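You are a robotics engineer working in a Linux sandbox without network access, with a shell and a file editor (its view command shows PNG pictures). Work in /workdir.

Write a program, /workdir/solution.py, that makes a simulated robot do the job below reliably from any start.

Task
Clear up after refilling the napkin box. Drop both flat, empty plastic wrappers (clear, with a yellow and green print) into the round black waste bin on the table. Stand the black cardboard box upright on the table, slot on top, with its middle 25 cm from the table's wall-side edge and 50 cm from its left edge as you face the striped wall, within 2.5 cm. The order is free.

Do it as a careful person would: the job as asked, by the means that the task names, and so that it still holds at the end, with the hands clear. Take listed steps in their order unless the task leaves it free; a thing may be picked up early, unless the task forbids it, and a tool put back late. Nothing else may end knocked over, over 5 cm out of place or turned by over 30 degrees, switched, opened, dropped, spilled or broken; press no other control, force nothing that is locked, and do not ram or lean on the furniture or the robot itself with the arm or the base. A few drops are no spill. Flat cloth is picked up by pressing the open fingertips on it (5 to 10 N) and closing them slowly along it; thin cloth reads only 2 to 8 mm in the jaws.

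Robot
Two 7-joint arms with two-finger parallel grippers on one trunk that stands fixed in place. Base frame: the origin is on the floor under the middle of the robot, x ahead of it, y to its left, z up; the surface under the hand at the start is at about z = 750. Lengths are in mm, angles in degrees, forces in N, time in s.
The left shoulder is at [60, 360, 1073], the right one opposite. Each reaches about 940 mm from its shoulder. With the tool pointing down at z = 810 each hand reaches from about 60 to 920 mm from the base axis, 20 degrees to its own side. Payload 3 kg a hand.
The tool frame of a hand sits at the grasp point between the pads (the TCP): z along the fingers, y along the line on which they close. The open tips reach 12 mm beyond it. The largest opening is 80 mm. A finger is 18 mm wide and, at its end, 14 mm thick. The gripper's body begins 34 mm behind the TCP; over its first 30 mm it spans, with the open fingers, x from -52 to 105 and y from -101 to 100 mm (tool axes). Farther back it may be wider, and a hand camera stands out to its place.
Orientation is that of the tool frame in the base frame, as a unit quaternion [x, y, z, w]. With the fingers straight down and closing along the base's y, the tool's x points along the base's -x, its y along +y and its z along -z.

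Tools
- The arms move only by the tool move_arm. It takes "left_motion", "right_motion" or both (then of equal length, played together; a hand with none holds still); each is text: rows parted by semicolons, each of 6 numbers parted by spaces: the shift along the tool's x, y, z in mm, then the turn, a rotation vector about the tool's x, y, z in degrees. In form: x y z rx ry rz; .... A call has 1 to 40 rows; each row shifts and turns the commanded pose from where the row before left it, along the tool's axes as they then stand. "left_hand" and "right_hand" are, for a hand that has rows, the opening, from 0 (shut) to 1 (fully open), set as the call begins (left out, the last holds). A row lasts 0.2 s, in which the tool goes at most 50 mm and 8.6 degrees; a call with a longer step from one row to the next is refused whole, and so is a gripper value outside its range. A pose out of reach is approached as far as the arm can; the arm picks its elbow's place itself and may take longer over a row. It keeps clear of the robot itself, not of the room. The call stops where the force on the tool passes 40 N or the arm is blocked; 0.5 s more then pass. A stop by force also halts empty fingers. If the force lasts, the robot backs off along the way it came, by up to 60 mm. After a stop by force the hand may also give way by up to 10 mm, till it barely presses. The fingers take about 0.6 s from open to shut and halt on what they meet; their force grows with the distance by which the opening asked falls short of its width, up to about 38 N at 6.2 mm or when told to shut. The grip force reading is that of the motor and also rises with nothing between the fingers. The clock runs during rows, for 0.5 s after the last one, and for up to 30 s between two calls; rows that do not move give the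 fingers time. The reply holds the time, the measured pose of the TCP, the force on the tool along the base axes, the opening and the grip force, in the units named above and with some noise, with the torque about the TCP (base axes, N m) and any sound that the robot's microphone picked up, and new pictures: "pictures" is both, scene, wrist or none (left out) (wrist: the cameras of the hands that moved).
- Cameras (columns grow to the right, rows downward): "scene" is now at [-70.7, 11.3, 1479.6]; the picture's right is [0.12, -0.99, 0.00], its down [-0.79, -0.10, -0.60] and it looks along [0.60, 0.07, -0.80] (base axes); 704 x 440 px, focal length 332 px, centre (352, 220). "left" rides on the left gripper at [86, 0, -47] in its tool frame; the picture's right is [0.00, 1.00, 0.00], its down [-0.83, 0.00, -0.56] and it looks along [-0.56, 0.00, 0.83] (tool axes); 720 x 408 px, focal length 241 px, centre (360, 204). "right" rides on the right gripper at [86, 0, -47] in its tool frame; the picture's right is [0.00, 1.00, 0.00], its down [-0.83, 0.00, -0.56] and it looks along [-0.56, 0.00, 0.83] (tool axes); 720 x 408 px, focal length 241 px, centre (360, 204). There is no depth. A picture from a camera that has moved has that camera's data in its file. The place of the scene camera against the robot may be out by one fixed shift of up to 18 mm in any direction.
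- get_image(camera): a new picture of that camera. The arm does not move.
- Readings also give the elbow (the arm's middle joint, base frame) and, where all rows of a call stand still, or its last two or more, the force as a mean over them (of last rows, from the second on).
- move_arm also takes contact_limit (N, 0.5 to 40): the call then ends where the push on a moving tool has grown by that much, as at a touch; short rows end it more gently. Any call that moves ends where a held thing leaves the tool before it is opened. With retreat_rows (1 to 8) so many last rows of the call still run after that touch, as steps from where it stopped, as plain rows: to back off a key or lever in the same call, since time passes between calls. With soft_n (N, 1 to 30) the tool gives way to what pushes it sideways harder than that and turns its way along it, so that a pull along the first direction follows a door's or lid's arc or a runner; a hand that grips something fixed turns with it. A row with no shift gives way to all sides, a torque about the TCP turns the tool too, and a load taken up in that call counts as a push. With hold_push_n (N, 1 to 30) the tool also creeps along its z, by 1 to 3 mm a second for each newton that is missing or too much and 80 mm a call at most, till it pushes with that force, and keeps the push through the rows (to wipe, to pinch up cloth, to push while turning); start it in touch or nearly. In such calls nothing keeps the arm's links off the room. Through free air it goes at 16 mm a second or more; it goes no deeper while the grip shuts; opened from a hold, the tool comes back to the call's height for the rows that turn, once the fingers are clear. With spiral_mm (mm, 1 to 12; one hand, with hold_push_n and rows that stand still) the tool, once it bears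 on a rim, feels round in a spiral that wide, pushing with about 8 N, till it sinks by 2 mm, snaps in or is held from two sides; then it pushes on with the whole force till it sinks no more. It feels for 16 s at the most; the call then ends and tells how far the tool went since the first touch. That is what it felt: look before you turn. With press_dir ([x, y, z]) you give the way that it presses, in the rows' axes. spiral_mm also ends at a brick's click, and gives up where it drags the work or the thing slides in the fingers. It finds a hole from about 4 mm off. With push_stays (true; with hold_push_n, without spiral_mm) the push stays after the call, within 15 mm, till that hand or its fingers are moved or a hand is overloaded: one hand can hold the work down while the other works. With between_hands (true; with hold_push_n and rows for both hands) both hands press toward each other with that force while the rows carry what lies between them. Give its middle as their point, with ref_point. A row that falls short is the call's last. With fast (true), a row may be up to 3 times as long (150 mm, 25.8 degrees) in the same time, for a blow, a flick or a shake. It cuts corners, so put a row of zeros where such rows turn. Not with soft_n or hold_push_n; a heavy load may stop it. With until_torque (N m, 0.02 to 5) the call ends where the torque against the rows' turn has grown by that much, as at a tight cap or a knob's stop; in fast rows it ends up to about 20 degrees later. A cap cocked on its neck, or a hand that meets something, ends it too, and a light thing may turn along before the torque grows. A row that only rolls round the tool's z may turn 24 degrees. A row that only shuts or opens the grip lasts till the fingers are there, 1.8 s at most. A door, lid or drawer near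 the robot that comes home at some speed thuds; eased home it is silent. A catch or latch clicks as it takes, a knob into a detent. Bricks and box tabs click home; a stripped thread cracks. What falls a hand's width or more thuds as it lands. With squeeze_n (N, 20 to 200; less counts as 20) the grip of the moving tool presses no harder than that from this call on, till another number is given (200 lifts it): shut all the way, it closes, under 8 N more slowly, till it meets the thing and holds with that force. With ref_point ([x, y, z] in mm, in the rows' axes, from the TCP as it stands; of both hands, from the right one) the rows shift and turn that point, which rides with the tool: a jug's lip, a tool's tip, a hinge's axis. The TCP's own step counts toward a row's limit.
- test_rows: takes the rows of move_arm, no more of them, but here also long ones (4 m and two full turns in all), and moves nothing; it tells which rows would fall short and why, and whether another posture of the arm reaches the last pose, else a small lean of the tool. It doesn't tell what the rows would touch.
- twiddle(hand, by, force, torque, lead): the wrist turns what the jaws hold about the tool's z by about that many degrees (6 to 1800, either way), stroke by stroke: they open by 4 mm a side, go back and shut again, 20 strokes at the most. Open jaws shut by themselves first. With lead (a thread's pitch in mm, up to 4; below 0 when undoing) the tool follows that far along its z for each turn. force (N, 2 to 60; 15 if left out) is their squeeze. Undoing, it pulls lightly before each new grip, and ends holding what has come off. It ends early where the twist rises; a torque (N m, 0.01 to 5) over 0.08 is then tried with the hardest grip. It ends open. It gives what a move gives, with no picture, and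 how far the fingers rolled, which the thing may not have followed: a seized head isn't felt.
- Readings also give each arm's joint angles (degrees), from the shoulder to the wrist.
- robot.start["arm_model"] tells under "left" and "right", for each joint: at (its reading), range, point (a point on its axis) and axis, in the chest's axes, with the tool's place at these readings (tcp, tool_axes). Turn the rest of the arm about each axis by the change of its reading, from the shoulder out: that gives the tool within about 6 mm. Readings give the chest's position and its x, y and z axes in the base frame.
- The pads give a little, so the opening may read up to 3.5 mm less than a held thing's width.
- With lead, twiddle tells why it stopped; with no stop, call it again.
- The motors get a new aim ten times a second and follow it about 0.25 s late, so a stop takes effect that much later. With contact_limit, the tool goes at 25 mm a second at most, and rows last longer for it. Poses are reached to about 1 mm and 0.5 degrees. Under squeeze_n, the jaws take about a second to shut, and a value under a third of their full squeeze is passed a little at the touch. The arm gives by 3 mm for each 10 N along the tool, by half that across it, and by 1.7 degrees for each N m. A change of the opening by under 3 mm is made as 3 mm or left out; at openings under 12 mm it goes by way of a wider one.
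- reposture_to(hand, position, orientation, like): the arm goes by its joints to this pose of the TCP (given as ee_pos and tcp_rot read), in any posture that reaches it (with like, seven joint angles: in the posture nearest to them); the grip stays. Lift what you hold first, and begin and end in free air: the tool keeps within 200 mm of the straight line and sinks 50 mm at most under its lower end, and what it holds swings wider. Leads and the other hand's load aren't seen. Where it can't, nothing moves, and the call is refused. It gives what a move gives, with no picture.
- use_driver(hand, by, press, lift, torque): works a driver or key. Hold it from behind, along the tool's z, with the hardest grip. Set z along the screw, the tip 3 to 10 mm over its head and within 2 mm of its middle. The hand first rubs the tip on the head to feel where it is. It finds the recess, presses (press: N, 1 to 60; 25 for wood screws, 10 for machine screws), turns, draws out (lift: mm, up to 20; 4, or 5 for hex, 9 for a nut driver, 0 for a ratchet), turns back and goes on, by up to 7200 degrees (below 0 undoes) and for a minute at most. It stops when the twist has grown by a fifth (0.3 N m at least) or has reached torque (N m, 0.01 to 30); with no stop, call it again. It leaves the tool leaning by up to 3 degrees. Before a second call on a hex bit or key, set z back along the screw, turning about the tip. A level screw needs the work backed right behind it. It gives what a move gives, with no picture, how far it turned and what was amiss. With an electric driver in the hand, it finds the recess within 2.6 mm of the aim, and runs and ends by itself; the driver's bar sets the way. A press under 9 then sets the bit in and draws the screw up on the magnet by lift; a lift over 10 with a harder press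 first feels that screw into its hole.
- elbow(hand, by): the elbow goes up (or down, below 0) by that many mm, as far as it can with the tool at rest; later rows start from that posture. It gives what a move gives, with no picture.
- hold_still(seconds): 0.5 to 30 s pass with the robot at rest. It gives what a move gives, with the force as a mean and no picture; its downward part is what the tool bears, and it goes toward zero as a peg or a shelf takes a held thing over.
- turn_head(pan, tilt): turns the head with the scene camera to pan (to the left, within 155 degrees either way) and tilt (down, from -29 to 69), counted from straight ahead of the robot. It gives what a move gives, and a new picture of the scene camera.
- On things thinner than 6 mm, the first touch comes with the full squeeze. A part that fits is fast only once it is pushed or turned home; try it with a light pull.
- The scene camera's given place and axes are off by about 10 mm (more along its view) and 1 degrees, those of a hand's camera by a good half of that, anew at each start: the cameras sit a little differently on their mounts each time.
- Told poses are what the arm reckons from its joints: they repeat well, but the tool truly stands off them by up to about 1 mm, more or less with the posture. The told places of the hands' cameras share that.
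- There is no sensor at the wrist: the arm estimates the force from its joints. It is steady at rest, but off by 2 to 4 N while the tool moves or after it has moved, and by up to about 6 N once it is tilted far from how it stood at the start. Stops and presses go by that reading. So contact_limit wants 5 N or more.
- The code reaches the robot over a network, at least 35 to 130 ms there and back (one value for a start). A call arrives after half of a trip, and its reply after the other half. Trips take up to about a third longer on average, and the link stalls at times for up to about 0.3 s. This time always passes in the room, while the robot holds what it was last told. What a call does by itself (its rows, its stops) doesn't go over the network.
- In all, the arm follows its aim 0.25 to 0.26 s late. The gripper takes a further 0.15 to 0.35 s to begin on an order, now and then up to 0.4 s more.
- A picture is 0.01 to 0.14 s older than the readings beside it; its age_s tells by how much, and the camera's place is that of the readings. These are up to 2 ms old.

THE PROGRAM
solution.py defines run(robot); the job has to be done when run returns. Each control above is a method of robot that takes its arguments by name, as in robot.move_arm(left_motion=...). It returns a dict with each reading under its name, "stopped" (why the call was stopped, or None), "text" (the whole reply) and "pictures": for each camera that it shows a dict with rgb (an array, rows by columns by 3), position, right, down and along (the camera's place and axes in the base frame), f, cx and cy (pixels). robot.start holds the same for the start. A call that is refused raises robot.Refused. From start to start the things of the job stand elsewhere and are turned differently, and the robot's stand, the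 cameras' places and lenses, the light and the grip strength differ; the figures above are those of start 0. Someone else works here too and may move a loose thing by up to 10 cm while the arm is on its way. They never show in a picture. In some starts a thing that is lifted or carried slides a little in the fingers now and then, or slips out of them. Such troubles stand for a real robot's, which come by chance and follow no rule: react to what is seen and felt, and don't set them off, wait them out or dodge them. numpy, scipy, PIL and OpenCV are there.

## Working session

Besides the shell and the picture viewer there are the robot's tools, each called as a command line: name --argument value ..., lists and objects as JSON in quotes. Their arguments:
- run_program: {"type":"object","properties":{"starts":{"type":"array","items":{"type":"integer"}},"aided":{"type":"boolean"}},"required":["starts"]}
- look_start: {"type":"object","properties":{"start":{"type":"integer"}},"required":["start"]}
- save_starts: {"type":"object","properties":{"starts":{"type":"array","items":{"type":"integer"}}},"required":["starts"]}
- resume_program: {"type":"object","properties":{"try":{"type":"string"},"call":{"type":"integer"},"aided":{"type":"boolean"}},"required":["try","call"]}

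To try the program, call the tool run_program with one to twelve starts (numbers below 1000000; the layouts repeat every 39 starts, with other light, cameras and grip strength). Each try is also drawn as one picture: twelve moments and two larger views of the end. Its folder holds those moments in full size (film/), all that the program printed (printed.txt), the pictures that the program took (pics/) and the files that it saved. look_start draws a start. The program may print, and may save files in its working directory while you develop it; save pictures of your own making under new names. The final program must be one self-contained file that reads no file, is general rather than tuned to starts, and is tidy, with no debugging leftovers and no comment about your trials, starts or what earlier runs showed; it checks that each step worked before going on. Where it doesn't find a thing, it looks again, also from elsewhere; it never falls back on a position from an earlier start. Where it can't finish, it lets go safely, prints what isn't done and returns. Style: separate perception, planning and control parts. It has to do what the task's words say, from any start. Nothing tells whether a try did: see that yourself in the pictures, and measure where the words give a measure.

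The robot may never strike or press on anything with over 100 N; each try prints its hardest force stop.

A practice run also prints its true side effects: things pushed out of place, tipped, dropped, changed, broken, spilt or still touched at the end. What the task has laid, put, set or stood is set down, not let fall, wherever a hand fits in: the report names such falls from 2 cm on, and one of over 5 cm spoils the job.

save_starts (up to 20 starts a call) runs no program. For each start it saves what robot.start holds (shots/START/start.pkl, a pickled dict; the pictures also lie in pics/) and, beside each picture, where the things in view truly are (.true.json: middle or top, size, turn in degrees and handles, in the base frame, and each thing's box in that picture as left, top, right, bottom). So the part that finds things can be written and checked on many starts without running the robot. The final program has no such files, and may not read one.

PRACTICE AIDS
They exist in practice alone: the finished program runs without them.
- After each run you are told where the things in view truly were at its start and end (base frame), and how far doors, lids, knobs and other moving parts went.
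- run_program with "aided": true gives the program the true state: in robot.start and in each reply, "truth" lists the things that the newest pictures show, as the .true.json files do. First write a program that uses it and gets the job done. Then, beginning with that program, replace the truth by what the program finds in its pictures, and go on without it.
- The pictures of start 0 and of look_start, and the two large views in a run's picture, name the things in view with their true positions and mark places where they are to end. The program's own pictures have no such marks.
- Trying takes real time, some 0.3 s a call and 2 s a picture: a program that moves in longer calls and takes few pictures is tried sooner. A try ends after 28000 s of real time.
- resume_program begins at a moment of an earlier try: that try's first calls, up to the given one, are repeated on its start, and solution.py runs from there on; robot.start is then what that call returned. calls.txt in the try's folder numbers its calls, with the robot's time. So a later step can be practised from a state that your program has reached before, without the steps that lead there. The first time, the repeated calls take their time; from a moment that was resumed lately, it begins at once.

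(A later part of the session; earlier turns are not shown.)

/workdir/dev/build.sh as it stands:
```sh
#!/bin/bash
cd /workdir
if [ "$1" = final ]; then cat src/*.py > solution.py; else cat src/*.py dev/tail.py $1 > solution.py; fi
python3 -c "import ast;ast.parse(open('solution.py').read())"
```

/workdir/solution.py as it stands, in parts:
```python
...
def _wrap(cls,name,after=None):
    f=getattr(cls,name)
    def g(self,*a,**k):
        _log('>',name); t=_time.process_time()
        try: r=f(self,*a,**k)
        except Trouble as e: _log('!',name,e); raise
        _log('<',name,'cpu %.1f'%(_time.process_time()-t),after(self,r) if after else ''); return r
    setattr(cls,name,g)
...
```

```bash
cd /workdir && cat src/5_job.py; cat exp/e8.py
```

```text
# ======================================================================================
# The job
# ======================================================================================

def first(*options):
    """The first of the options that is not None; those that are functions are called in turn."""
    for option in options:
        value = option() if callable(option) else option
        if value is not None:
            return value
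    return None


class Lookout:
    """Takes the cameras to where they see the things, and keeps the layout up to date."""
    HEAD_POSES = ((5.0, 50.0), (25.0, 55.0), (-20.0, 50.0), (0.0, 65.0))
    OVERVIEWS = (Pose.down((500.0, 30.0, 1270.0), -10.0, -22.0), Pose.down((600.0, 400.0, 1230.0), 0.0, -22.0))
    TURNED_VIEWS = (Pose.down((600.0, 150.0, 1130.0), -80.0, -15.0), Pose.down((620.0, 330.0, 1130.0), 70.0, -15.0))
    FURTHER_VIEWS = (Pose.down((730.0, 330.0, 1150.0), 0.0, -10.0), Pose.down((400.0, 500.0, 1230.0), 0.0, -30.0),
                     Pose.down((400.0, 100.0, 1230.0), -30.0, -30.0), Pose.down((640.0, 0.0, 1200.0), -30.0, -5.0))

    def __init__(self, body, layout):
        self.body, self.layout = body, layout
        self.watch_offset = np.zeros(2)  # from what the right camera makes of the bin to what the left one does

    def look_from(self, pose):
        self.body.travel("left", pose, opening=FULL_OPENING, within=40.0)
        return self.body.view("left")

    def post_watch(self):
        """Finds the bin with the head's camera and takes the right hand aside, looking at it."""
        self.layout.bin = first(find_bin(self.body.view("scene")),
                                *(lambda head=head: find_bin(self.body.turn_head(*head)) for head in self.HEAD_POSES))
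        if self.layout.bin is None:
            raise Trouble("the waste bin was not found")
        self.body.travel("right", watch_pose(self.layout.bin), opening=FULL_OPENING)

    def measure_table(self):
        """Learns how the left camera sits, then where the table's edges are; gives the views taken."""
        views = [self.look_from(pose) for pose in self.OVERVIEWS[:1] + self.TURNED_VIEWS + self.OVERVIEWS[1:]]
        for pose in self.FURTHER_VIEWS + (None,):
            fitted = fit_mount(views)
            if not fitted:
                self.body.mounts["left"].error = np.zeros(6)
            self.layout.table = find_table(views)
            if pose is None or fitted and self.layout.table is not None:
                break
            views.append(self.look_from(pose))
        if self.layout.table is None:
            raise Trouble("the table's edges were not found")
        return views

    def survey(self, wrappers_expected):
        """Renews the layout from the left hand's views, with further ones while something is missing."""
        layout = self.layout
        if layout.bin is None:
            self.post_watch()
        views = self.measure_table() if layout.table is None else [self.look_from(pose) for pose in self.OVERVIEWS]
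        self.place_bin(views[0])
        layout.flowers = first(find_flowers(views[0], layout.table), layout.flowers)
        for pose in self.FURTHER_VIEWS + (None,):
            layout.box = self.box_in(views)
            layout.wrappers = merged([find_wrappers(view, layout.table, layout.bin) for view in views])
            if pose is None or layout.box is not None and len(layout.wrappers) >= wrappers_expected:
                break
            views.append(self.look_from(pose))
        if layout.box is None:
            raise Trouble("the box was not found")

    def place_bin(self, view):
        watch = self.body.view("right")
        watched = first(find_bin(watch, self.layout.bin, 180.0), lambda: find_bin(watch))
        seen = find_bin(view, self.layout.bin, 180.0) if watched is None else find_bin(view, watched, 40.0)
        if seen is not None and watched is not None:
            self.watch_offset = seen - watched
        self.layout.bin = first(seen, watched, self.layout.bin)

    def watch_bin(self):
        """Renews the bin's place from the right hand's camera."""
        seen = find_bin(self.body.view("right"), self.layout.bin - self.watch_offset, 150.0)
        if seen is not None:
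            self.layout.bin = seen + self.watch_offset
        return self.layout.bin

    def box_in(self, views):
        """The box, from the view that is the most nearly over it."""
        known = first(self.layout.box, *(lambda view=view: find_box(view) for view in views))
        if known is None:
            return None
        views = sorted(views, key=lambda view: distance(view.position, known.xy))
        return first(*(lambda view=view: find_box(view, known.xy, 30.0, [known.yaw]) for view in views[:2]),
                     *(lambda view=view: find_box(view) for view in views))

    def height_in_bin(self):
        """Looks into the bin with the right hand: how high the topmost wrapper lies, or None."""
        target, views = at_height(self.layout.bin, BIN_TOP), []
        for side in (-45.0, 45.0):
            self.body.travel("right", viewpoint("right", target + [0.0, side, 0.0], 260.0, 0.0), within=40.0)
            views.append(self.body.view("right"))
        self.body.travel("right", watch_pose(self.layout.bin))
        return print_in_bin(views, self.layout.bin)


class Job:
    WRAPPERS = 2
    ROUNDS = 16
    AIM = 10.0  # the box is slid again while it is farther than this from its place

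    def __init__(self, robot):
        self.body = Body(robot)
        self.layout = Layout()
        self.lookout = Lookout(self.body, self.layout)
        self.dropped = 0
        self.bin_checked = True
        self.failures = Counter()
        self.slides = 0
        self.pushes = 0
        self.picked_at = None

    # ---- the box

    def box_error(self):
        return distance(self.layout.box.xy, self.layout.table.goal)

    def hover_over_slot(self):
        """Brings the fingers over the slot, following the box if it has been moved."""
        body, layout = self.body, self.layout
        for _ in range(4):
            hold, route = plan_slide(layout)
            body.travel("left", hold.pose(layout.box).raised(150.0), opening=hold.entering)
            for height in (60.0, None):
                box = find_box(body.view("left"), layout.box.xy, 20.0, [layout.box.yaw])
                if box is None or distance(box.xy, layout.box.xy) > 15.0 or abs(wrapped(box.yaw - layout.box.yaw)) > 8.0:
                    break
                layout.box = box
                if height is None:
                    return hold, [box.xy] + route[1:]
                body.reach("left", hold.pose(box).raised(height), stride=24.0, rest=3)
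            target = at_height(layout.box.xy, BOX_TOP)
            view = self.lookout.look_from(viewpoint("left", target, 380.0, bearing("left", target)))
            layout.box = self.lookout.box_in([view])
            if layout.box is None:
                raise Trouble("the box is no longer where it was")
            self.lookout.watch_bin()
        raise Trouble("the box could not be approached")

    def slide_box(self):
        body, layout = self.body, self.layout
        self.slides += 1
        hold, route = self.hover_over_slot()
        yaw, pose = layout.box.yaw, hold.pose(layout.box)
        body.reach("left", pose.raised(22.0), stride=20.0, within=2.5)
        if body.feel("left", pose) and body.pose("left").position[2] > SLOT_Z + 4.0:
            raise Trouble("the fingers did not go into the slot")
        if not box_is_at(body.view("left"), layout.box):
            raise Trouble("the box is not round the fingers")
        layout.box = Box(route[-1], yaw)
        body.grip("left", hold.sliding, rows=2)
        body.reach("left", *(hold.pose(Box(xy, yaw)) for xy in route[1:]), stride=14.0, within=4.0)
        if hold.sliding > hold.entering:
            nudges = [layout.box.point(SLOT_PLAY * way) for way in ((1, 0), (0, 1), (-1, 0), (0, -1), (0, 0))]
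            body.reach("left", *(hold.pose(Box(xy, yaw)) for xy in nudges), stride=3.0, within=4.0)
        body.grip("left", hold.entering, rows=2)
        body.reach("left", body.pose("left").raised(40.0), stride=10.0)

    # ---- the wrappers

    def hover_over_wrapper(self, wrapper):
        """Brings the open fingers over the wrapper, following it if it has been moved."""
        body, layout = self.body, self.layout
        for look in range(4):
            pose = plan_pinch(wrapper, layout, self.failures["pinch"])
            body.travel("left", pose.raised(150.0), opening=PINCH_OPENING)
            seen = find_wrappers(body.view("left"), layout.table, layout.bin)
            again = min(seen, key=lambda other: distance(other.print_xy, wrapper.print_xy), default=None)
            if again is None or distance(again.print_xy, wrapper.print_xy) > 160.0:
                raise Trouble("a wrapper is no longer where it was")
            if distance(again.print_xy, wrapper.print_xy) < 20.0 + 10.0 * look:
                return pose, wrapper
            wrapper = again
        raise Trouble("a wrapper could not be approached")

    def pinch(self, pose):
        """Presses the fingertips on the film, draws up a fold, shuts on it clear of the table and lifts it."""
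        body, attempt = self.body, self.failures["pinch"]
        patience = 4 + 4 * attempt
        self.failures["pinch"] += 1
        body.reach("left", pose.raised(70.0), within=10.0)
        if body.touch_down("left", pose, patience):
            body.close_to("left", FOLD_OPENING, patience, push=(4.5, 6.0, 5.0)[attempt % 3])
            body.feel("left", body.pose("left").raised(6.0), force=15.0)
        if not (body.close_to("left", 0.0, patience)
                and body.creep("left", pose.at(z=TRAVEL_Z), patience, within=30.0, while_=self.holds_film)):
            raise Trouble("the fingers did not get hold of a wrapper")
        self.failures["pinch"] = 0
        self.picked_at = pose

    def holds_film(self):
        return 0.7 < self.body.gap("left") < 12.0

    def carry(self, *poses, within=30.0):
        for pose in poses:
            if not self.body.creep("left", pose, patience=20, within=within, while_=self.holds_film):
                raise Trouble("the hand did not get over the bin" if self.holds_film() else "a wrapper slipped out of the jaws")

    def carry_to_bin(self, held):
        """Brings the wrapper over the bin's mouth, following the bin if it has been moved."""
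        body = self.body
        for _ in range(6):
            aimed = self.lookout.watch_bin()
            release = plan_release(aimed, held)
            self.carry(body.pose("left").at(z=TRAVEL_Z), *carry_route(body.pose("left"), over(release), self.layout))
            if distance(self.lookout.watch_bin(), aimed) < 15.0:
                self.carry(release.raised(45.0), within=8.0)
                if distance(self.lookout.watch_bin(), aimed) < 20.0:
                    return release
        raise Trouble("the bin does not stay in its place")

    def bin_wrapper(self, wrapper):
        body = self.body
        pose, wrapper = self.hover_over_wrapper(wrapper)
        self.pinch(pose)
        self.bin_checked = False
        release = self.carry_to_bin(held=0.8 * pose.rotation.inv().apply(at_height(wrapper.xy - pose.position[:2], 0.0)))
        body.feel("left", release, stride=4.0)
        body.open("left")
        self.dropped += 1
        body.reach("left", release.raised(45.0), over(release), stride=20.0, within=40.0)

    def push_into_bin(self):
        """Pokes down a wrapper that has lodged in the bin's mouth."""
        self.pushes += 1
        release = plan_release(self.layout.bin, np.zeros(3))
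        self.body.travel("left", over(release), opening=0.0, within=40.0)
        self.body.reach("left", release.raised(70.0), stride=20.0)
        self.body.feel("left", release, stride=4.0)
        self.body.reach("left", release.raised(45.0), over(release), stride=20.0, within=40.0)

    # ---- the whole

    def open_steps(self):
        """Looks the table over; gives what is left to do, by name, the most pressing first."""
        layout, steps = self.layout, {}
        self.lookout.survey(self.WRAPPERS - self.dropped)
        if not self.bin_checked:
            height = self.lookout.height_in_bin()
            if height is None and self.dropped:
                self.dropped = 0
                self.lookout.survey(self.WRAPPERS)
            self.bin_checked = height is None or height < BIN_TOP - 40.0
            if not self.bin_checked and self.pushes < 3:
                steps["bin"] = self.push_into_bin
        blocking = [wrapper for wrapper in layout.wrappers if in_the_way(wrapper, layout.box, layout.table.goal)]
        if blocking:
            steps["wrapper in the way"] = partial(self.bin_wrapper, blocking[0])
        if self.box_error() > (self.AIM if self.slides < 4 else PLACE_TOLERANCE - 7.0):
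            steps["box"] = self.slide_box
        for wrapper in sorted(layout.wrappers, key=lambda wrapper: wrapper.xy[0]):
            steps[f"wrapper near {np.round(wrapper.xy, -2)}"] = partial(self.bin_wrapper, wrapper)
        return steps

    def let_go(self):
        """Lays down what the left hand holds and takes it clear."""
        body = self.body
        body.work_free("left")
        if self.holds_film() and self.picked_at is not None:
            body.travel("left", self.picked_at.raised(45.0))
        if body.gap("left") < 12.0:
            body.open("left")
        here = body.pose("left")
        body.move("left", here.at(z=max(here.position[2], TRAVEL_Z)), stride=24.0)

    def undone(self):
        layout = self.layout
        if layout.table is None or layout.box is None or self.box_error() > PLACE_TOLERANCE:
            yield "the box is not on its place"
        if layout.wrappers or self.dropped < self.WRAPPERS or not self.bin_checked:
            yield "not both wrappers are known to be in the bin"

    def do(self):
        for _ in range(self.ROUNDS):
            name = "survey"
            try:
                steps = self.open_steps()
                if not steps:
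                    break
                name = min(steps, key=lambda name: self.failures[name] // 2)
                steps[name]()
            except Trouble as trouble:
                print(f"Trouble ({name}): {trouble}")
                self.failures[name] += 1
                try:
                    self.let_go()
                except Trouble as worse:
                    print("Giving up:", worse)
                    break
        undone = list(self.undone())
        print("Not done: " + "; ".join(undone) if undone else "Done.")


def run(robot):
    Job(robot).do()

def run(robot):
    robot=_Spy(robot); b=Body(robot); t=_time.time()
    b.work_free('left'); print('free after',robot.n,'calls',round(_time.time()-t),'s real',b.pose('left').position,b.gap('left'))
    j=Job(robot); j.body=b; j.lookout.body=b
    j.let_go(); j.do()
```

```bash
cd /workdir && cat > exp/e13.py <<'EOF'

_wrap(Body,'touch_down',lambda j,r:r); _wrap(Body,'close_to',lambda j,r:r); _wrap(Body,'creep',lambda j,r:r); _wrap(Body,'work_free')
EOF
dev/build.sh exp/e13.py && python3 -m pyflakes solution.py; ls runs | tail -20; cat dev/pinches.sh
```

```text
032_start1015
032_start1016
032_start1017
032_start1018
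032_start1019
033_start1017
034_start1004
035_start1012
036_start1020
036_start1021
036_start1022
036_start1023
036_start1024
036_start1025
036_start1026
036_start1027
036_start1028
036_start1029
036_start1030
036_start1031
F='s/.left_hand./h/; s/.hold_push_n./p/; s/.squeeze_n./sq/; s/.contact_limit./cl/; s/array//g; s/np.float64//g; s/(left hand): the//; s/force on the tool passed its limit//; s/(the readings.*//; s/q46 [^{]*//; s/force on the tool changed.*/touch/; s/; the commanded.*//; s/ left \[/ [/'
awk '/^> pinch/{p=1;n=0} p{n++; if(n>3)print} /^(< pinch|> survey)/{p=0}' runs/$1/log.txt | sed "$F" | grep -v -e TRUTH -e '^> ' -e '! bin_w' | cut -c1-140
python3.13: No module named pyflakes
```

run_program --starts '[103,1004,1009,1017]'

```text
start 103: the program ran to its end; ended at 167 s after 96 calls; force stops 0; side effects: none; picture: runs/037_start103/film.png
truly, at the start (base frame, mm): spare 12-napkin pack wrapper middle [411.0, 479.0, 753.0]; waste bin middle [531.0, -49.0, 883.0], turned -15.0 degrees; 36-napkin pack wrapper middle [641.0, 490.0, 759.0]; slotted cardboard box middle [590.0, 228.0, 791.0], turned 0.0 degrees; table top [750.0, 120.0, 750.0], turned -90.0 degrees
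truly, at the end (base frame, mm): waste bin middle [531.0, -49.0, 883.0], turned -15.0 degrees; 36-napkin pack wrapper middle [525.0, -58.0, 824.0]; slotted cardboard box middle [770.0, 249.0, 791.0], turned 0.0 degrees; table top [750.0, 120.0, 750.0], turned -90.0 degrees
truly, parts that move: tuck tab turns from 0 (shut) to 80 (open) degrees: 3.1 at the start, 3.1 to 3.1 on the way, 3.1 at the end; box end flap turns from 0 (shut) to 90 (open) degrees: 0 at the start, 0 to 0 on the way, -0 at the end
Done.

start 1004: the program ran to its end; ended at 168 s after 96 calls; force stops 0; side effects: none; picture: runs/037_start1004/film.png
truly, at the start (base frame, mm): spare 12-napkin pack wrapper middle [361.0, 429.0, 753.0]; waste bin middle [512.0, -236.0, 883.0], turned 171.0 degrees; 36-napkin pack wrapper middle [591.0, 440.0, 759.0]; slotted cardboard box middle [409.0, 222.0, 791.0], turned 0.0 degrees; table top [700.0, 71.0, 750.0], turned -90.0 degrees; artificial rose bunch middle [707.0, 6.0, 879.0], turned -90.0 degrees
truly, at the end (base frame, mm): waste bin middle [512.0, -236.0, 883.0], turned 171.0 degrees; 36-napkin pack wrapper middle [514.0, -227.0, 838.0]; slotted cardboard box middle [718.0, 200.0, 791.0], turned 0.0 degrees; table top [700.0, 71.0, 750.0], turned -90.0 degrees
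truly, parts that move: box end flap turns from 0 (shut) to 90 (open) degrees: 0 at the start, 0 to 0 on the way, -0 at the end; front dust flap turns from 0 (shut) to 120 (open) degrees: 1.5 at the start, 1.5 to 1.5 on the way, 1.5 at the end; tuck tab turns from 0 (shut) to 80 (open) degrees: 3.1 at the start, 3.1 to 3.1 on the way, 3.1 at the end
Done.

start 1009: the program ran to its end; ended at 178 s after 102 calls; force stops 0; side effects: none; picture: runs/037_start1009/film.png
truly, at the start (base frame, mm): spare 12-napkin pack wrapper middle [411.0, 429.0, 753.0]; waste bin middle [607.0, -191.0, 883.0], turned 174.0 degrees; 36-napkin pack wrapper middle [641.0, 440.0, 759.0]; slotted cardboard box middle [385.0, 223.0, 791.0], turned 0.0 degrees; table top [750.0, 70.0, 750.0], turned -90.0 degrees
truly, at the end (base frame, mm): waste bin middle [607.0, -191.0, 883.0], turned 174.0 degrees; slotted cardboard box middle [770.0, 198.0, 791.0], turned 0.0 degrees; table top [750.0, 70.0, 750.0], turned -90.0 degrees
truly, parts that move: box end flap turns from 0 (shut) to 90 (open) degrees: 0 at the start, 0 to 0 on the way, -0 at the end; front dust flap turns from 0 (shut) to 120 (open) degrees: 1.5 at the start, 1.5 to 1.5 on the way, 1.5 at the end; tuck tab turns from 0 (shut) to 80 (open) degrees: 3.1 at the start, 3.1 to 3.1 on the way, 3.1 at the end
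Done.

start 1017: the program ran to its end; ended at 165 s after 96 calls; force stops 0; side effects: none; picture: runs/037_start1017/film.png
truly, at the start (base frame, mm): spare 12-napkin pack wrapper middle [361.0, 479.0, 753.0]; waste bin middle [479.0, -210.0, 883.0], turned 86.0 degrees; 36-napkin pack wrapper middle [591.0, 490.0, 759.0]; slotted cardboard box middle [560.0, 219.0, 791.0], turned 0.0 degrees; table top [700.0, 121.0, 750.0], turned -90.0 degrees
truly, at the end (base frame, mm): waste bin middle [479.0, -210.0, 883.0], turned 86.0 degrees; 36-napkin pack wrapper middle [485.0, -208.0, 812.0]; slotted cardboard box middle [720.0, 247.0, 791.0], turned 0.0 degrees; table top [700.0, 121.0, 750.0], turned -90.0 degrees
truly, parts that move: box end flap turns from 0 (shut) to 90 (open) degrees: 0 at the start, 0 to 0 on the way, -0 at the end; tuck tab turns from 0 (shut) to 80 (open) degrees: 3.1 at the start, 3.1 to 3.1 on the way, 3.1 at the end
Done.
```

```bash
cd /workdir && F='s/.left_hand./h/; s/.hold_push_n./p/; s/.squeeze_n./sq/; s/.contact_limit./cl/; s/array//g; s/np.float64//g; s/(left hand): the//; s/force on the tool passed its limit//; s/(the readings.*//; s/q46 [^{]*//; s/force on the tool changed.*/touch/; s/; the commanded.*//; s/ left \[/ [/'; awk '/^> pinch/{p=1} p{print} /^(< bin_wrapper|> survey)/{p=0}' runs/037_start1009/log.txt | sed "$F" | cut -c1-150
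```

```text
> pinch
  33 t64.5 [412.0, 432.4, 831.6] F [-1.4, 0.3, 1.0] gap 63.8 {}  
> touch_down
  34 t66.2 [413.0, 431.8, 785.6] F [-1.2, 1.5, 1.1] gap 63.8 {}  
  35 t69.4 [412.2, 431.4, 765.2] F [-0.6, 0.8, 1.3] gap 63.8 {cl: 5.0} stopped in row 13  touch
< touch_down cpu 0.0 True
> close_to
  36 t70.6 [412.6, 431.4, 765.1] F [-2.9, 0.4, 5.3] gap 63.8 {p: 4.5}  
  37 t72.5 [412.7, 431.4, 765.2] F [0.1, -3.1, 6.4] gap 52.2 {sq: 20.0, p: 4.5, h: 0.325}  
  38 t74.2 [412.6, 431.3, 765.3] F [0.2, -2.7, 5.7] gap 50.8 {sq: 20.0, p: 4.5, h: 0.325}  
  39 t76.1 [412.6, 431.2, 765.3] F [-1.3, 0.0, 3.1] gap 48.5 {sq: 20.0, p: 4.5, h: 0.325}  
  40 t77.7 [412.2, 432.6, 765.3] F [-0.4, -0.5, 5.1] gap 37.7 {sq: 20.0, p: 4.5, h: 0.325}  
  41 t78.6 [412.7, 431.9, 765.5] F [0.3, 0.3, 1.9] gap 25.8 {sq: 20.0, p: 4.5, h: 0.325} stopped in row 2  held thing left the tool
< close_to cpu 0.1 True
  42 t79.8 [412.6, 431.9, 771.2] F [-0.8, 0.6, 0.0] gap 25.8 {cl: 15.0}  
> close_to
  43 t81.4 [412.7, 431.9, 771.3] F [-0.6, 0.6, 0.1] gap 1.7 {sq: 20.0, h: 0.0}  
< close_to cpu 0.0 True
> creep
  44 t83.2 [412.5, 431.8, 780.0] F [-1.3, 1.3, -0.5] gap 1.7 {cl: 15.0}  
  45 t85.2 [412.7, 432.0, 798.3] F [-2.4, 1.2, -1.9] gap 1.7 {cl: 15.0}  
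  46 t87.1 [412.4, 431.2, 834.0] F [-0.2, 2.5, -0.3] gap 1.7 {}  
  47 t89.1 [412.2, 432.4, 905.6] F [-2.0, 1.5, 0.9] gap 1.7 {}  
  48 t90.9 [412.5, 432.2, 1049.9] F [-0.6, 0.7, -1.7] gap 1.7 {}  
  49 t92.1 [412.1, 431.0, 1125.5] F [0.3, 0.5, -0.9] gap 1.7 {}  
< creep cpu 0.0 True
< pinch cpu 0.1 
> watch_bin
  50 get_image {'camera': 'right'}
< watch_bin cpu 0.0 [ 608. -182.]
> creep
< creep cpu 0.0 True
> creep
  51 t95.0 [502.6, 131.4, 1125.1] F [-0.4, 0.4, -0.1] gap 1.7 {}  
< creep cpu 0.0 True
> creep
  52 t97.8 [593.1, -167.3, 1126.4] F [-0.5, 2.1, -0.5] gap 1.7 {}  
< creep cpu 0.0 True
> watch_bin
  53 get_image {'camera': 'right'}
< watch_bin cpu 0.1 [ 608. -184.]
> creep
  54 t99.3 [609.2, -182.2, 1058.2] F [-0.6, 0.5, 0.2] gap 1.7 {}  
< creep cpu 0.0 True
> watch_bin
  55 get_image {'camera': 'right'}
< watch_bin cpu 0.1 [ 608. -182.]
  56 t102.2 [607.8, -182.5, 1013.9] F [-0.6, 2.1, 1.1] gap 1.7 {cl: 5.0}  
  57 t105.0 [607.7, -182.6, 1014.2] F [-0.7, 2.0, 1.2] gap 79.7 {sq: 200.0, h: 1.0}  
  58 t107.0 [594.1, -167.9, 1125.7] F [-0.1, 0.0, -2.1] gap 79.7 {}  
< bin_wrapper cpu 0.9 
> pinch
  71 t126.2 [643.9, 440.5, 831.9] F [-2.2, 0.5, 1.9] gap 63.8 {}  
> touch_down
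  72 t128.0 [643.9, 440.6, 785.6] F [-0.8, 1.0, 1.6] gap 63.8 {}  
  73 t131.4 [645.0, 441.5, 763.6] F [-0.9, 0.7, 1.4] gap 63.8 {cl: 5.0} stopped in row 14  touch
< touch_down cpu 0.0 True
> close_to
  74 t132.6 [644.8, 441.6, 763.4] F [-1.9, 0.6, 4.7] gap 63.8 {p: 4.5}  
  75 t134.8 [644.6, 441.5, 763.4] F [0.3, 0.9, 6.2] gap 24.7 {sq: 20.0, p: 4.5, h: 0.325}  
< close_to cpu 0.0 True
  76 t136.0 [644.1, 441.3, 766.4] F [-0.5, 0.3, -0.5] gap 24.7 {cl: 15.0}  
> close_to
  77 t137.6 [644.1, 441.3, 766.8] F [-0.8, 0.2, 0.3] gap 1.9 {sq: 20.0, h: 0.0}  
< close_to cpu 0.0 True
> creep
  78 t139.6 [643.7, 441.1, 775.7] F [-0.3, 0.1, 0.3] gap 1.9 {cl: 15.0}  
  79 t141.3 [643.7, 440.9, 794.0] F [-0.8, 0.7, -1.3] gap 1.9 {cl: 15.0}  
  80 t143.1 [644.0, 441.3, 829.7] F [-0.8, 1.1, -1.7] gap 1.9 {}  
  81 t145.1 [644.2, 441.4, 901.3] F [-1.4, 0.0, -1.5] gap 1.9 {}  
  82 t146.9 [643.2, 442.2, 1046.1] F [-0.2, 1.7, -1.1] gap 1.9 {}  
  83 t148.1 [644.0, 440.6, 1124.7] F [0.0, 0.7, -1.1] gap 1.9 {}  
< creep cpu 0.0 True
< pinch cpu 0.1 
> watch_bin
  84 get_image {'camera': 'right'}
< watch_bin cpu 0.1 [ 608. -178.]
> creep
< creep cpu 0.0 True
> creep
  85 t151.0 [523.4, 134.0, 1124.6] F [-0.8, 1.2, 0.4] gap 1.9 {}  
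< creep cpu 0.0 True
> creep
  86 t153.8 [600.5, -170.1, 1126.2] F [0.2, 1.3, 0.8] gap 1.9 {}  
< creep cpu 0.0 True
> watch_bin
  87 get_image {'camera': 'right'}
< watch_bin cpu 0.0 [ 606. -184.]
> creep
  88 t155.2 [608.1, -178.5, 1058.9] F [-0.4, 1.4, 1.2] gap 1.9 {}  
< creep cpu 0.0 True
> watch_bin
  89 get_image {'camera': 'right'}
< watch_bin cpu 0.0 [ 610. -184.]
  90 t158.4 [607.7, -178.0, 1014.9] F [-1.9, 0.9, 0.2] gap 1.9 {cl: 5.0}  
  91 t160.7 [607.4, -178.2, 1014.8] F [-0.5, 1.6, 1.2] gap 80.1 {sq: 200.0, h: 1.0}  
  92 t162.7 [600.9, -170.6, 1125.3] F [0.3, 1.0, -1.4] gap 80.1 {}  
< bin_wrapper cpu 0.5 
```

run_program --starts '[106,107,108,109,110,111,112,113,114,115,116,117]'

```text
start 106: the program ran to its end; ended at 167 s after 96 calls; force stops 0; side effects: none; picture: runs/038_start106/film.png
truly, at the start (base frame, mm): spare 12-napkin pack wrapper middle [361.0, 429.0, 753.0]; waste bin middle [371.0, -220.0, 883.0], turned -90.0 degrees; 36-napkin pack wrapper middle [591.0, 440.0, 759.0]; slotted cardboard box middle [414.0, 62.0, 791.0], turned 0.0 degrees; table top [700.0, 70.0, 750.0], turned -90.0 degrees
truly, at the end (base frame, mm): waste bin middle [371.0, -220.0, 883.0], turned -90.0 degrees; 36-napkin pack wrapper middle [355.0, -221.0, 807.0]; slotted cardboard box middle [720.0, 197.0, 791.0], turned 0.0 degrees; table top [700.0, 70.0, 750.0], turned -90.0 degrees
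truly, parts that move: box end flap turns from 0 (shut) to 90 (open) degrees: 0 at the start, 0 to 0 on the way, -0 at the end; front dust flap turns from 0 (shut) to 120 (open) degrees: 1.5 at the start, 1.5 to 1.5 on the way, 1.5 at the end
Done.

start 107: the program ran to its end; ended at 174 s after 96 calls; force stops 0; side effects: none; picture: runs/038_start107/film.png
truly, at the start (base frame, mm): spare 12-napkin pack wrapper middle [361.0, 429.0, 753.0]; waste bin middle [512.0, -236.0, 883.0], turned 171.0 degrees; 36-napkin pack wrapper middle [591.0, 440.0, 759.0]; slotted cardboard box middle [409.0, 222.0, 791.0], turned 0.0 degrees; table top [700.0, 71.0, 750.0], turned -90.0 degrees; artificial rose bunch middle [707.0, 6.0, 879.0], turned -90.0 degrees
truly, at the end (base frame, mm): waste bin middle [512.0, -236.0, 883.0], turned 171.0 degrees; 36-napkin pack wrapper middle [512.0, -227.0, 815.0]; slotted cardboard box middle [721.0, 198.0, 791.0], turned 0.0 degrees; table top [700.0, 71.0, 750.0], turned -90.0 degrees
truly, parts that move: box end flap turns from 0 (shut) to 90 (open) degrees: 0 at the start, 0 to 0 on the way, -0 at the end; front dust flap turns from 0 (shut) to 120 (open) degrees: 1.5 at the start, 1.5 to 1.5 on the way, 1.5 at the end
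Done.

start 108: the program ran to its end; ended at 171 s after 96 calls; force stops 0; side effects: none; picture: runs/038_start108/film.png
truly, at the start (base frame, mm): spare 12-napkin pack wrapper middle [361.0, 429.0, 753.0]; waste bin middle [496.0, -223.0, 883.0], turned 77.0 degrees; 36-napkin pack wrapper middle [591.0, 440.0, 759.0]; slotted cardboard box middle [427.0, 41.0, 791.0], turned 0.0 degrees; table top [700.0, 70.0, 750.0], turned -90.0 degrees
truly, at the end (base frame, mm): waste bin middle [496.0, -223.0, 883.0], turned 77.0 degrees; 36-napkin pack wrapper middle [507.0, -216.0, 816.0]; slotted cardboard box middle [718.0, 200.0, 791.0], turned 0.0 degrees; table top [700.0, 70.0, 750.0], turned -90.0 degrees
truly, parts that move: box end flap turns from 0 (shut) to 90 (open) degrees: 0 at the start, 0 to 0 on the way, -0 at the end; front dust flap turns from 0 (shut) to 120 (open) degrees: 1.5 at the start, 1.5 to 1.5 on the way, 1.5 at the end; tuck tab turns from 0 (shut) to 80 (open) degrees: 3.1 at the start, 3.1 to 3.1 on the way, 3.1 at the end
Done.

start 109: the program ran to its end; ended at 167 s after 96 calls; force stops 0; side effects: none; picture: runs/038_start109/film.png
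truly, at the start (base frame, mm): spare 12-napkin pack wrapper middle [361.0, 429.0, 753.0]; waste bin middle [488.0, -205.0, 883.0], turned -96.0 degrees; 36-napkin pack wrapper middle [591.0, 440.0, 759.0]; slotted cardboard box middle [415.0, 127.0, 791.0], turned 0.0 degrees; table top [700.0, 70.0, 750.0], turned -90.0 degrees
truly, at the end (base frame, mm): waste bin middle [488.0, -205.0, 883.0], turned -96.0 degrees; slotted cardboard box middle [721.0, 199.0, 791.0], turned 0.0 degrees; table top [700.0, 70.0, 750.0], turned -90.0 degrees; tuck tab middle [639.0, 200.0, 829.0], turned to 3.1 degrees (shut 0.0, open 80.0)
truly, parts that move: box end flap turns from 0 (shut) to 90 (open) degrees: 0 at the start, 0 to 0 on the way, -0 at the end; front dust flap turns from 0 (shut) to 120 (open) degrees: 1.5 at the start, 1.5 to 1.5 on the way, 1.5 at the end; tuck tab turns from 0 (shut) to 80 (open) degrees: 3.1 at the start, 3.1 to 3.1 on the way, 3.1 at the end
Done.

start 110: the program ran to its end; ended at 171 s after 96 calls; force stops 0; side effects: none; picture: runs/038_start110/film.png
truly, at the start (base frame, mm): spare 12-napkin pack wrapper middle [361.0, 479.0, 753.0]; waste bin middle [469.0, -194.0, 883.0], turned -2.0 degrees; 36-napkin pack wrapper middle [591.0, 490.0, 759.0]; slotted cardboard box middle [376.0, 77.0, 791.0], turned 0.0 degrees; table top [700.0, 121.0, 750.0], turned -90.0 degrees; artificial rose bunch middle [700.0, 56.0, 879.0], turned -90.0 degrees
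truly, at the end (base frame, mm): waste bin middle [469.0, -194.0, 883.0], turned -2.0 degrees; 36-napkin pack wrapper middle [463.0, -209.0, 854.0]; slotted cardboard box middle [721.0, 247.0, 791.0], turned 0.0 degrees; table top [700.0, 121.0, 750.0], turned -90.0 degrees
truly, parts that move: box end flap turns from 0 (shut) to 90 (open) degrees: 0 at the start, 0 to 0 on the way, -0 at the end; front dust flap turns from 0 (shut) to 120 (open) degrees: 1.5 at the start, 1.5 to 1.5 on the way, 1.5 at the end; tuck tab turns from 0 (shut) to 80 (open) degrees: 3.1 at the start, 3.1 to 3.1 on the way, 3.1 at the end
Done.

start 111: the program ran to its end; ended at 167 s after 96 calls; force stops 0; side effects: none; picture: runs/038_start111/film.png
truly, at the start (base frame, mm): spare 12-napkin pack wrapper middle [361.0, 379.0, 753.0]; waste bin middle [501.0, -295.0, 883.0], turned 95.0 degrees; 36-napkin pack wrapper middle [591.0, 390.0, 759.0]; slotted cardboard box middle [438.0, -4.0, 791.0], turned 0.0 degrees; table top [700.0, 21.0, 750.0], turned -90.0 degrees
truly, at the end (base frame, mm): waste bin middle [501.0, -295.0, 883.0], turned 95.0 degrees; 36-napkin pack wrapper middle [515.0, -288.0, 833.0]; slotted cardboard box middle [716.0, 148.0, 791.0], turned 0.0 degrees; table top [700.0, 21.0, 750.0], turned -90.0 degrees
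truly, parts that move: tuck tab turns from 0 (shut) to 80 (open) degrees: 3.1 at the start, 3.1 to 3.1 on the way, 3.1 at the end; box end flap turns from 0 (shut) to 90 (open) degrees: 0 at the start, 0 to 0 on the way, -0 at the end
Done.

start 112: the program ran to its end; ended at 174 s after 98 calls; force stops 0; side effects: none; picture: runs/038_start112/film.png
truly, at the start (base frame, mm): spare 12-napkin pack wrapper middle [411.0, 429.0, 753.0]; waste bin middle [607.0, -191.0, 883.0], turned 174.0 degrees; 36-napkin pack wrapper middle [641.0, 440.0, 759.0]; slotted cardboard box middle [385.0, 223.0, 791.0], turned 0.0 degrees; table top [750.0, 70.0, 750.0], turned -90.0 degrees
truly, at the end (base frame, mm): waste bin middle [607.0, -191.0, 883.0], turned 174.0 degrees; 36-napkin pack wrapper middle [608.0, -179.0, 888.0]; slotted cardboard box middle [772.0, 201.0, 791.0], turned 0.0 degrees; table top [750.0, 70.0, 750.0], turned -90.0 degrees
truly, parts that move: box end flap turns from 0 (shut) to 90 (open) degrees: 0 at the start, 0 to 0 on the way, -0 at the end; front dust flap turns from 0 (shut) to 120 (open) degrees: 1.5 at the start, 1.5 to 1.5 on the way, 1.5 at the end; tuck tab turns from 0 (shut) to 80 (open) degrees: 3.1 at the start, 3.1 to 3.1 on the way, 3.1 at the end
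Done.

start 113: the program ran to its end; ended at 166 s after 96 calls; force stops 0; side effects: none; picture: runs/038_start113/film.png
truly, at the start (base frame, mm): spare 12-napkin pack wrapper middle [361.0, 429.0, 753.0]; waste bin middle [452.0, -93.0, 883.0], turned 138.0 degrees; 36-napkin pack wrapper middle [591.0, 440.0, 759.0]; slotted cardboard box middle [493.0, 229.0, 791.0], turned 0.0 degrees; table top [700.0, 70.0, 750.0], turned -90.0 degrees
truly, at the end (base frame, mm): waste bin middle [452.0, -93.0, 883.0], turned 138.0 degrees; 36-napkin pack wrapper middle [455.0, -88.0, 852.0]; slotted cardboard box middle [720.0, 195.0, 791.0], turned 0.0 degrees; table top [700.0, 70.0, 750.0], turned -90.0 degrees
truly, parts that move: tuck tab turns from 0 (shut) to 80 (open) degrees: 3.1 at the start, 3.1 to 3.1 on the way, 3.1 at the end; box end flap turns from 0 (shut) to 90 (open) degrees: 0 at the start, 0 to 0 on the way, -0 at the end; front dust flap turns from 0 (shut) to 120 (open) degrees: 1.5 at the start, 1.5 to 1.5 on the way, 1.5 at the end
Done.

start 114: the program ran to its end; ended at 170 s after 96 calls; force stops 0; side effects: none; picture: runs/038_start114/film.png
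truly, at the start (base frame, mm): spare 12-napkin pack wrapper middle [361.0, 429.0, 753.0]; waste bin middle [563.0, -226.0, 883.0], turned -126.0 degrees; 36-napkin pack wrapper middle [591.0, 440.0, 759.0]; slotted cardboard box middle [476.0, 102.0, 791.0], turned 0.0 degrees; table top [700.0, 70.0, 750.0], turned -90.0 degrees
truly, at the end (base frame, mm): waste bin middle [563.0, -226.0, 883.0], turned -126.0 degrees; 36-napkin pack wrapper middle [560.0, -216.0, 812.0]; slotted cardboard box middle [718.0, 200.0, 791.0], turned 0.0 degrees; table top [700.0, 70.0, 750.0], turned -90.0 degrees; tuck tab middle [636.0, 201.0, 829.0], turned to 3.1 degrees (shut 0.0, open 80.0)
truly, parts that move: box end flap turns from 0 (shut) to 90 (open) degrees: 0 at the start, 0 to 0 on the way, -0 at the end; front dust flap turns from 0 (shut) to 120 (open) degrees: 1.5 at the start, 1.5 to 1.5 on the way, 1.5 at the end; tuck tab turns from 0 (shut) to 80 (open) degrees: 3.1 at the start, 3.1 to 3.1 on the way, 3.1 at the end
Done.

start 115: the program ran to its end; ended at 229 s after 129 calls; force stops 1, the hardest at 79 N; side effects: none; picture: runs/038_start115/film.png
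truly, at the start (base frame, mm): spare 12-napkin pack wrapper middle [361.0, 379.0, 753.0]; waste bin middle [499.0, -183.0, 883.0], turned -30.0 degrees; 36-napkin pack wrapper middle [591.0, 390.0, 759.0]; slotted cardboard box middle [348.0, 139.0, 791.0], turned 0.0 degrees; table top [700.0, 20.0, 750.0], turned -90.0 degrees
truly, at the end (base frame, mm): waste bin middle [499.0, -183.0, 883.0], turned -30.0 degrees; slotted cardboard box middle [719.0, 149.0, 791.0], turned 0.0 degrees; table top [700.0, 20.0, 750.0], turned -90.0 degrees
truly, parts that move: box end flap turns from 0 (shut) to 90 (open) degrees: 0 at the start, 0 to 0 on the way, -0 at the end; front dust flap turns from 0 (shut) to 120 (open) degrees: 1.5 at the start, 1.5 to 1.5 on the way, 1.5 at the end
Trouble (wrapper near [400. 400.]): the fingers did not get hold of a wrapper
Done.

start 116: the program ran to its end; ended at 170 s after 96 calls; force stops 0; side effects: none; picture: runs/038_start116/film.png
truly, at the start (base frame, mm): spare 12-napkin pack wrapper middle [411.0, 479.0, 753.0]; waste bin middle [542.0, -133.0, 883.0], turned -101.0 degrees; 36-napkin pack wrapper middle [641.0, 490.0, 759.0]; slotted cardboard box middle [398.0, 160.0, 791.0], turned 0.0 degrees; table top [750.0, 120.0, 750.0], turned -90.0 degrees
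truly, at the end (base frame, mm): waste bin middle [542.0, -133.0, 883.0], turned -101.0 degrees; 36-napkin pack wrapper middle [528.0, -129.0, 857.0]; slotted cardboard box middle [776.0, 251.0, 791.0], turned -1.0 degrees; table top [750.0, 120.0, 750.0], turned -90.0 degrees
truly, parts that move: box end flap turns from 0 (shut) to 90 (open) degrees: 0 at the start, 0 to 0 on the way, -0 at the end
Done.

start 117: the program ran to its end; ended at 217 s after 118 calls; force stops 0; side effects: none; picture: runs/038_start117/film.png
truly, at the start (base frame, mm): spare 12-napkin pack wrapper middle [361.0, 429.0, 753.0]; waste bin middle [491.0, -196.0, 883.0], turned 4.0 degrees; 36-napkin pack wrapper middle [591.0, 440.0, 759.0]; slotted cardboard box middle [325.0, 66.0, 791.0], turned 0.0 degrees; table top [700.0, 70.0, 750.0], turned -90.0 degrees
truly, at the end (base frame, mm): waste bin middle [491.0, -196.0, 883.0], turned 4.0 degrees; 36-napkin pack wrapper middle [500.0, -201.0, 815.0]; slotted cardboard box middle [722.0, 199.0, 791.0], turned 0.0 degrees; table top [700.0, 70.0, 750.0], turned -90.0 degrees
truly, parts that move: box end flap turns from 0 (shut) to 90 (open) degrees: 0 at the start, 0 to 0 on the way, -0 at the end
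Trouble (wrapper near [600. 400.]): the fingers did not get hold of a wrapper
Done.
```

```bash
cd /workdir && cat > dev/plog.sh <<'EOF'
F='s/.left_hand./h/; s/.hold_push_n./p/; s/.squeeze_n./sq/; s/.contact_limit./cl/; s/array//g; s/np.float64//g; s/(left hand): the//; s/force on the tool passed its limit/LIMIT/; s/(the readings.*//; s/q46 [^{]*//; s/force on the tool changed.*/touch/; s/; the commanded.*//; s/ left \[/ [/; s/cpu [0-9.]*//'
awk '/^> pinch/{p=1} p{print} /^(< pinch|> survey)/{p=0}' runs/$1/log.txt | sed "$F" | cut -c1-150
EOF
bash dev/plog.sh 038_start115 | head -70; echo; bash dev/plog.sh 038_start117 | sed -n '24,75p'
```

```text
> pinch
  31 t58.8 [384.7, 384.4, 832.2] F [-0.4, 0.1, 1.2] gap 64.0 {}  
> touch_down
  32 t60.5 [384.7, 384.0, 786.3] F [-0.6, -1.2, 0.6] gap 64.0 {}  
  33 t63.6 [385.7, 384.3, 765.9] F [-1.9, -0.9, 2.3] gap 64.0 {cl: 5.0} stopped in row 13  touch
< touch_down  True
> close_to
  34 t64.8 [385.8, 384.2, 765.8] F [-2.3, -0.8, 4.3] gap 64.0 {p: 4.5}  
  35 t67.2 [385.4, 384.4, 765.8] F [-1.4, -0.5, 4.2] gap 51.0 {sq: 20.0, p: 4.5, h: 0.325}  
  36 t69.1 [385.4, 384.3, 765.8] F [-0.8, -4.9, 7.1] gap 48.6 {sq: 20.0, p: 4.5, h: 0.325}  
  37 t70.7 [385.3, 384.3, 765.8] F [-0.1, -7.2, 7.7] gap 47.8 {sq: 20.0, p: 4.5, h: 0.325}  
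  38 t73.9 [385.2, 384.2, 766.0] F [1.0, -4.8, 4.4] gap 47.0 {sq: 20.0, p: 4.5, h: 0.325}  
  39 t75.1 [384.9, 384.2, 766.3] F [0.4, -3.5, 3.9] gap 46.7 {sq: 20.0, p: 4.5, h: 0.325}  
  40 t77.6 [384.4, 384.2, 766.7] F [-1.4, -1.4, 3.1] gap 43.2 {sq: 20.0, p: 4.5, h: 0.325}  
  41 t78.8 [384.5, 384.1, 766.8] F [-1.5, -0.5, 3.2] gap 42.1 {sq: 20.0, p: 4.5, h: 0.325}  
  42 t80.4 [384.8, 384.0, 766.6] F [-1.8, -1.4, 2.8] gap 40.8 {sq: 20.0, p: 4.5, h: 0.325}  
  43 t81.6 [385.0, 384.0, 766.6] F [-1.9, -2.3, 3.2] gap 40.2 {sq: 20.0, p: 4.5, h: 0.325}  
  44 t84.2 [385.3, 384.1, 766.4] F [-2.0, -1.2, 2.3] gap 39.4 {sq: 20.0, p: 4.5, h: 0.325}  
  45 t85.8 [385.8, 383.8, 765.8] F [-2.7, -1.4, 3.3] gap 38.3 {sq: 20.0, p: 4.5, h: 0.325}  
  46 t87.0 [392.7, 380.6, 766.0] F [-0.6, -0.3, 0.3] gap 24.6 {sq: 20.0, p: 4.5, h: 0.325} stopped in row 3  LIMIT at 79 N 
< close_to  True
  47 t88.2 [392.5, 381.4, 771.6] F [0.3, -0.2, 0.4] gap 25.9 {cl: 15.0}  
> close_to
  48 t90.1 [392.4, 381.4, 771.5] F [0.3, -0.1, 0.4] gap 0.0 {sq: 20.0, h: 0.0}  
< close_to  True
> creep
< creep  False
! pinch the fingers did not get hold of a wrapper
! bin_wrapper the fingers did not get hold of a wrapper
> work_free
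  49 t92.9 [392.4, 381.5, 771.5] F [0.4, -0.1, 0.4] gap 64.0 {sq: 200.0, h: 0.8}  
> creep
  50 t94.9 [392.3, 381.6, 780.5] F [0.7, -0.1, 1.6] gap 64.0 {cl: 15.0}  
  51 t96.8 [392.3, 381.4, 798.5] F [-1.4, 0.4, 0.2] gap 64.0 {cl: 15.0}  
  52 t98.8 [392.0, 382.3, 834.2] F [0.5, 0.4, 0.1] gap 64.0 {}  
  53 t100.0 [392.5, 381.3, 860.1] F [-0.6, 1.2, 0.6] gap 64.0 {}  
< creep  True
< work_free  
  54 t102.9 [393.8, 381.0, 1125.4] F [-0.3, -0.8, -0.1] gap 64.0 {}  
> survey
> pinch
  64 t118.6 [367.3, 354.6, 831.9] F [0.1, -0.7, 1.1] gap 64.0 {}  
> touch_down
  65 t120.3 [367.4, 354.8, 785.2] F [-1.0, -0.9, 0.5] gap 64.0 {}  
  66 t123.2 [366.9, 354.4, 766.1] F [0.4, -1.5, 0.5] gap 64.0 {cl: 5.0} stopped in row 12  touch
< touch_down  True
> close_to
  67 t124.4 [367.7, 354.8, 766.3] F [-0.3, -2.6, 4.8] gap 64.0 {p: 6.0}  
  68 t127.2 [367.3, 354.4, 766.3] F [0.7, -2.2, 5.8] gap 25.1 {sq: 20.0, p: 6.0, h: 0.325}  
< close_to  True
  69 t128.3 [366.9, 354.5, 770.1] F [0.6, -2.2, 0.1] gap 24.8 {cl: 15.0}  
> close_to
  70 t131.0 [367.0, 354.8, 770.3] F [-0.3, -2.0, 0.9] gap 1.9 {sq: 20.0, h: 0.0}  
< close_to  True
> creep
  71 t132.9 [367.1, 354.8, 779.0] F [0.5, -1.2, 0.7] gap 1.9 {cl: 15.0}  
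  72 t134.9 [367.2, 354.9, 797.4] F [0.0, -0.8, 0.8] gap 1.9 {cl: 15.0}  
  73 t136.9 [367.4, 354.0, 833.0] F [-1.7, -0.4, -0.7] gap 1.9 {}  
  74 t138.8 [367.0, 353.6, 904.6] F [0.9, 1.8, -0.5] gap 1.9 {}  
  75 t140.8 [367.3, 355.4, 1049.9] F [0.2, -0.5, -0.4] gap 1.9 {}  
  76 t142.0 [366.8, 354.7, 1124.1] F [-0.3, -0.7, 0.6] gap 1.9 {}  
< creep  True
< pinch  
> pinch
  98 t176.0 [592.0, 390.7, 832.4] F [0.7, 0.5, 0.4] gap 64.0 {}  
> touch_down
  99 t177.8 [591.3, 390.7, 786.0] F [0.8, 0.5, -0.6] gap 64.0 {}  
  100 t181.1 [591.5, 390.2, 763.6] F [-1.3, -0.8, 0.9] gap 64.0 {cl: 5.0} stopped in row 14  touch
< touch_down  True
> close_to

> pinch
  65 t121.6 [596.8, 443.4, 832.5] F [1.3, -2.1, 1.2] gap 63.6 {}  
> touch_down
  66 t123.5 [596.8, 442.6, 785.7] F [0.0, -0.7, 1.5] gap 63.6 {}  
  67 t126.6 [597.6, 442.7, 763.8] F [0.0, 1.0, 4.0] gap 63.6 {cl: 5.0} stopped in row 13  touch
< touch_down  True
> close_to
  68 t127.8 [597.3, 442.6, 763.8] F [0.6, -0.4, 3.4] gap 63.6 {p: 4.5}  
  69 t131.3 [597.2, 442.6, 763.7] F [1.1, -2.0, 2.9] gap 25.2 {sq: 20.0, p: 4.5, h: 0.325}  
< close_to  True
  70 t132.6 [597.3, 442.6, 768.6] F [1.3, -1.7, 0.2] gap 25.2 {cl: 15.0}  
> close_to
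  71 t135.2 [597.4, 442.5, 769.7] F [0.9, -1.1, 0.0] gap 0.4 {sq: 20.0, h: 0.0}  
< close_to  True
> creep
< creep  False
! pinch the fingers did not get hold of a wrapper
! bin_wrapper the fingers did not get hold of a wrapper
> work_free
  72 t138.2 [597.4, 442.5, 769.7] F [0.9, -1.1, 0.1] gap 63.6 {sq: 200.0, h: 0.8}  
> creep
  73 t140.1 [597.0, 442.5, 778.5] F [1.5, -1.2, -1.1] gap 63.6 {cl: 15.0}  
  74 t142.1 [596.6, 442.6, 796.3] F [1.8, -1.6, -0.4] gap 63.6 {cl: 15.0}  
  75 t144.2 [597.2, 442.8, 832.4] F [0.8, -3.3, 2.3] gap 63.6 {}  
  76 t145.4 [598.4, 442.7, 859.8] F [1.3, -1.6, -0.3] gap 63.6 {}  
< creep  True
< work_free  
  77 t148.5 [599.2, 443.4, 1124.7] F [2.4, -1.3, 0.6] gap 63.6 {}  
> survey
> pinch
  85 t160.2 [618.8, 443.8, 832.5] F [3.0, -2.2, 3.6] gap 63.6 {}  
> touch_down
  86 t162.1 [618.2, 443.7, 785.4] F [1.3, -1.7, 3.6] gap 63.6 {}  
  87 t165.5 [619.0, 443.8, 763.7] F [1.7, -0.2, 2.5] gap 63.6 {cl: 5.0} stopped in row 14  touch
< touch_down  True
> close_to
  88 t166.7 [618.7, 443.8, 763.5] F [1.8, -0.9, 6.0] gap 63.6 {p: 6.0}  
  89 t170.2 [618.6, 443.7, 763.6] F [1.5, 0.6, 6.4] gap 25.9 {sq: 20.0, p: 6.0, h: 0.325}  
< close_to  True
  90 t171.4 [618.5, 444.1, 768.6] F [2.1, 0.3, -0.7] gap 25.9 {cl: 15.0}  
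> close_to
  91 t174.5 [618.3, 444.0, 769.1] F [1.3, 0.1, -1.2] gap 1.9 {sq: 20.0, h: 0.0}  
< close_to  True
> creep
  92 t176.4 [618.5, 443.9, 778.2] F [-0.1, 1.2, -1.6] gap 1.9 {cl: 15.0}  
  93 t178.4 [618.0, 444.4, 795.6] F [2.1, -0.9, -1.7] gap 1.9 {cl: 15.0}  
  94 t180.3 [618.5, 443.4, 831.6] F [0.7, 0.0, -0.1] gap 1.9 {}  
  95 t182.3 [617.9, 444.3, 904.0] F [2.9, 0.3, -0.8] gap 1.9 {}  
  96 t184.3 [618.3, 443.5, 1048.5] F [2.1, -1.1, -1.5] gap 1.9 {}  
  97 t185.6 [618.3, 443.9, 1124.3] F [0.3, -0.4, 1.7] gap 1.9 {}  
< creep  True
< pinch  
```

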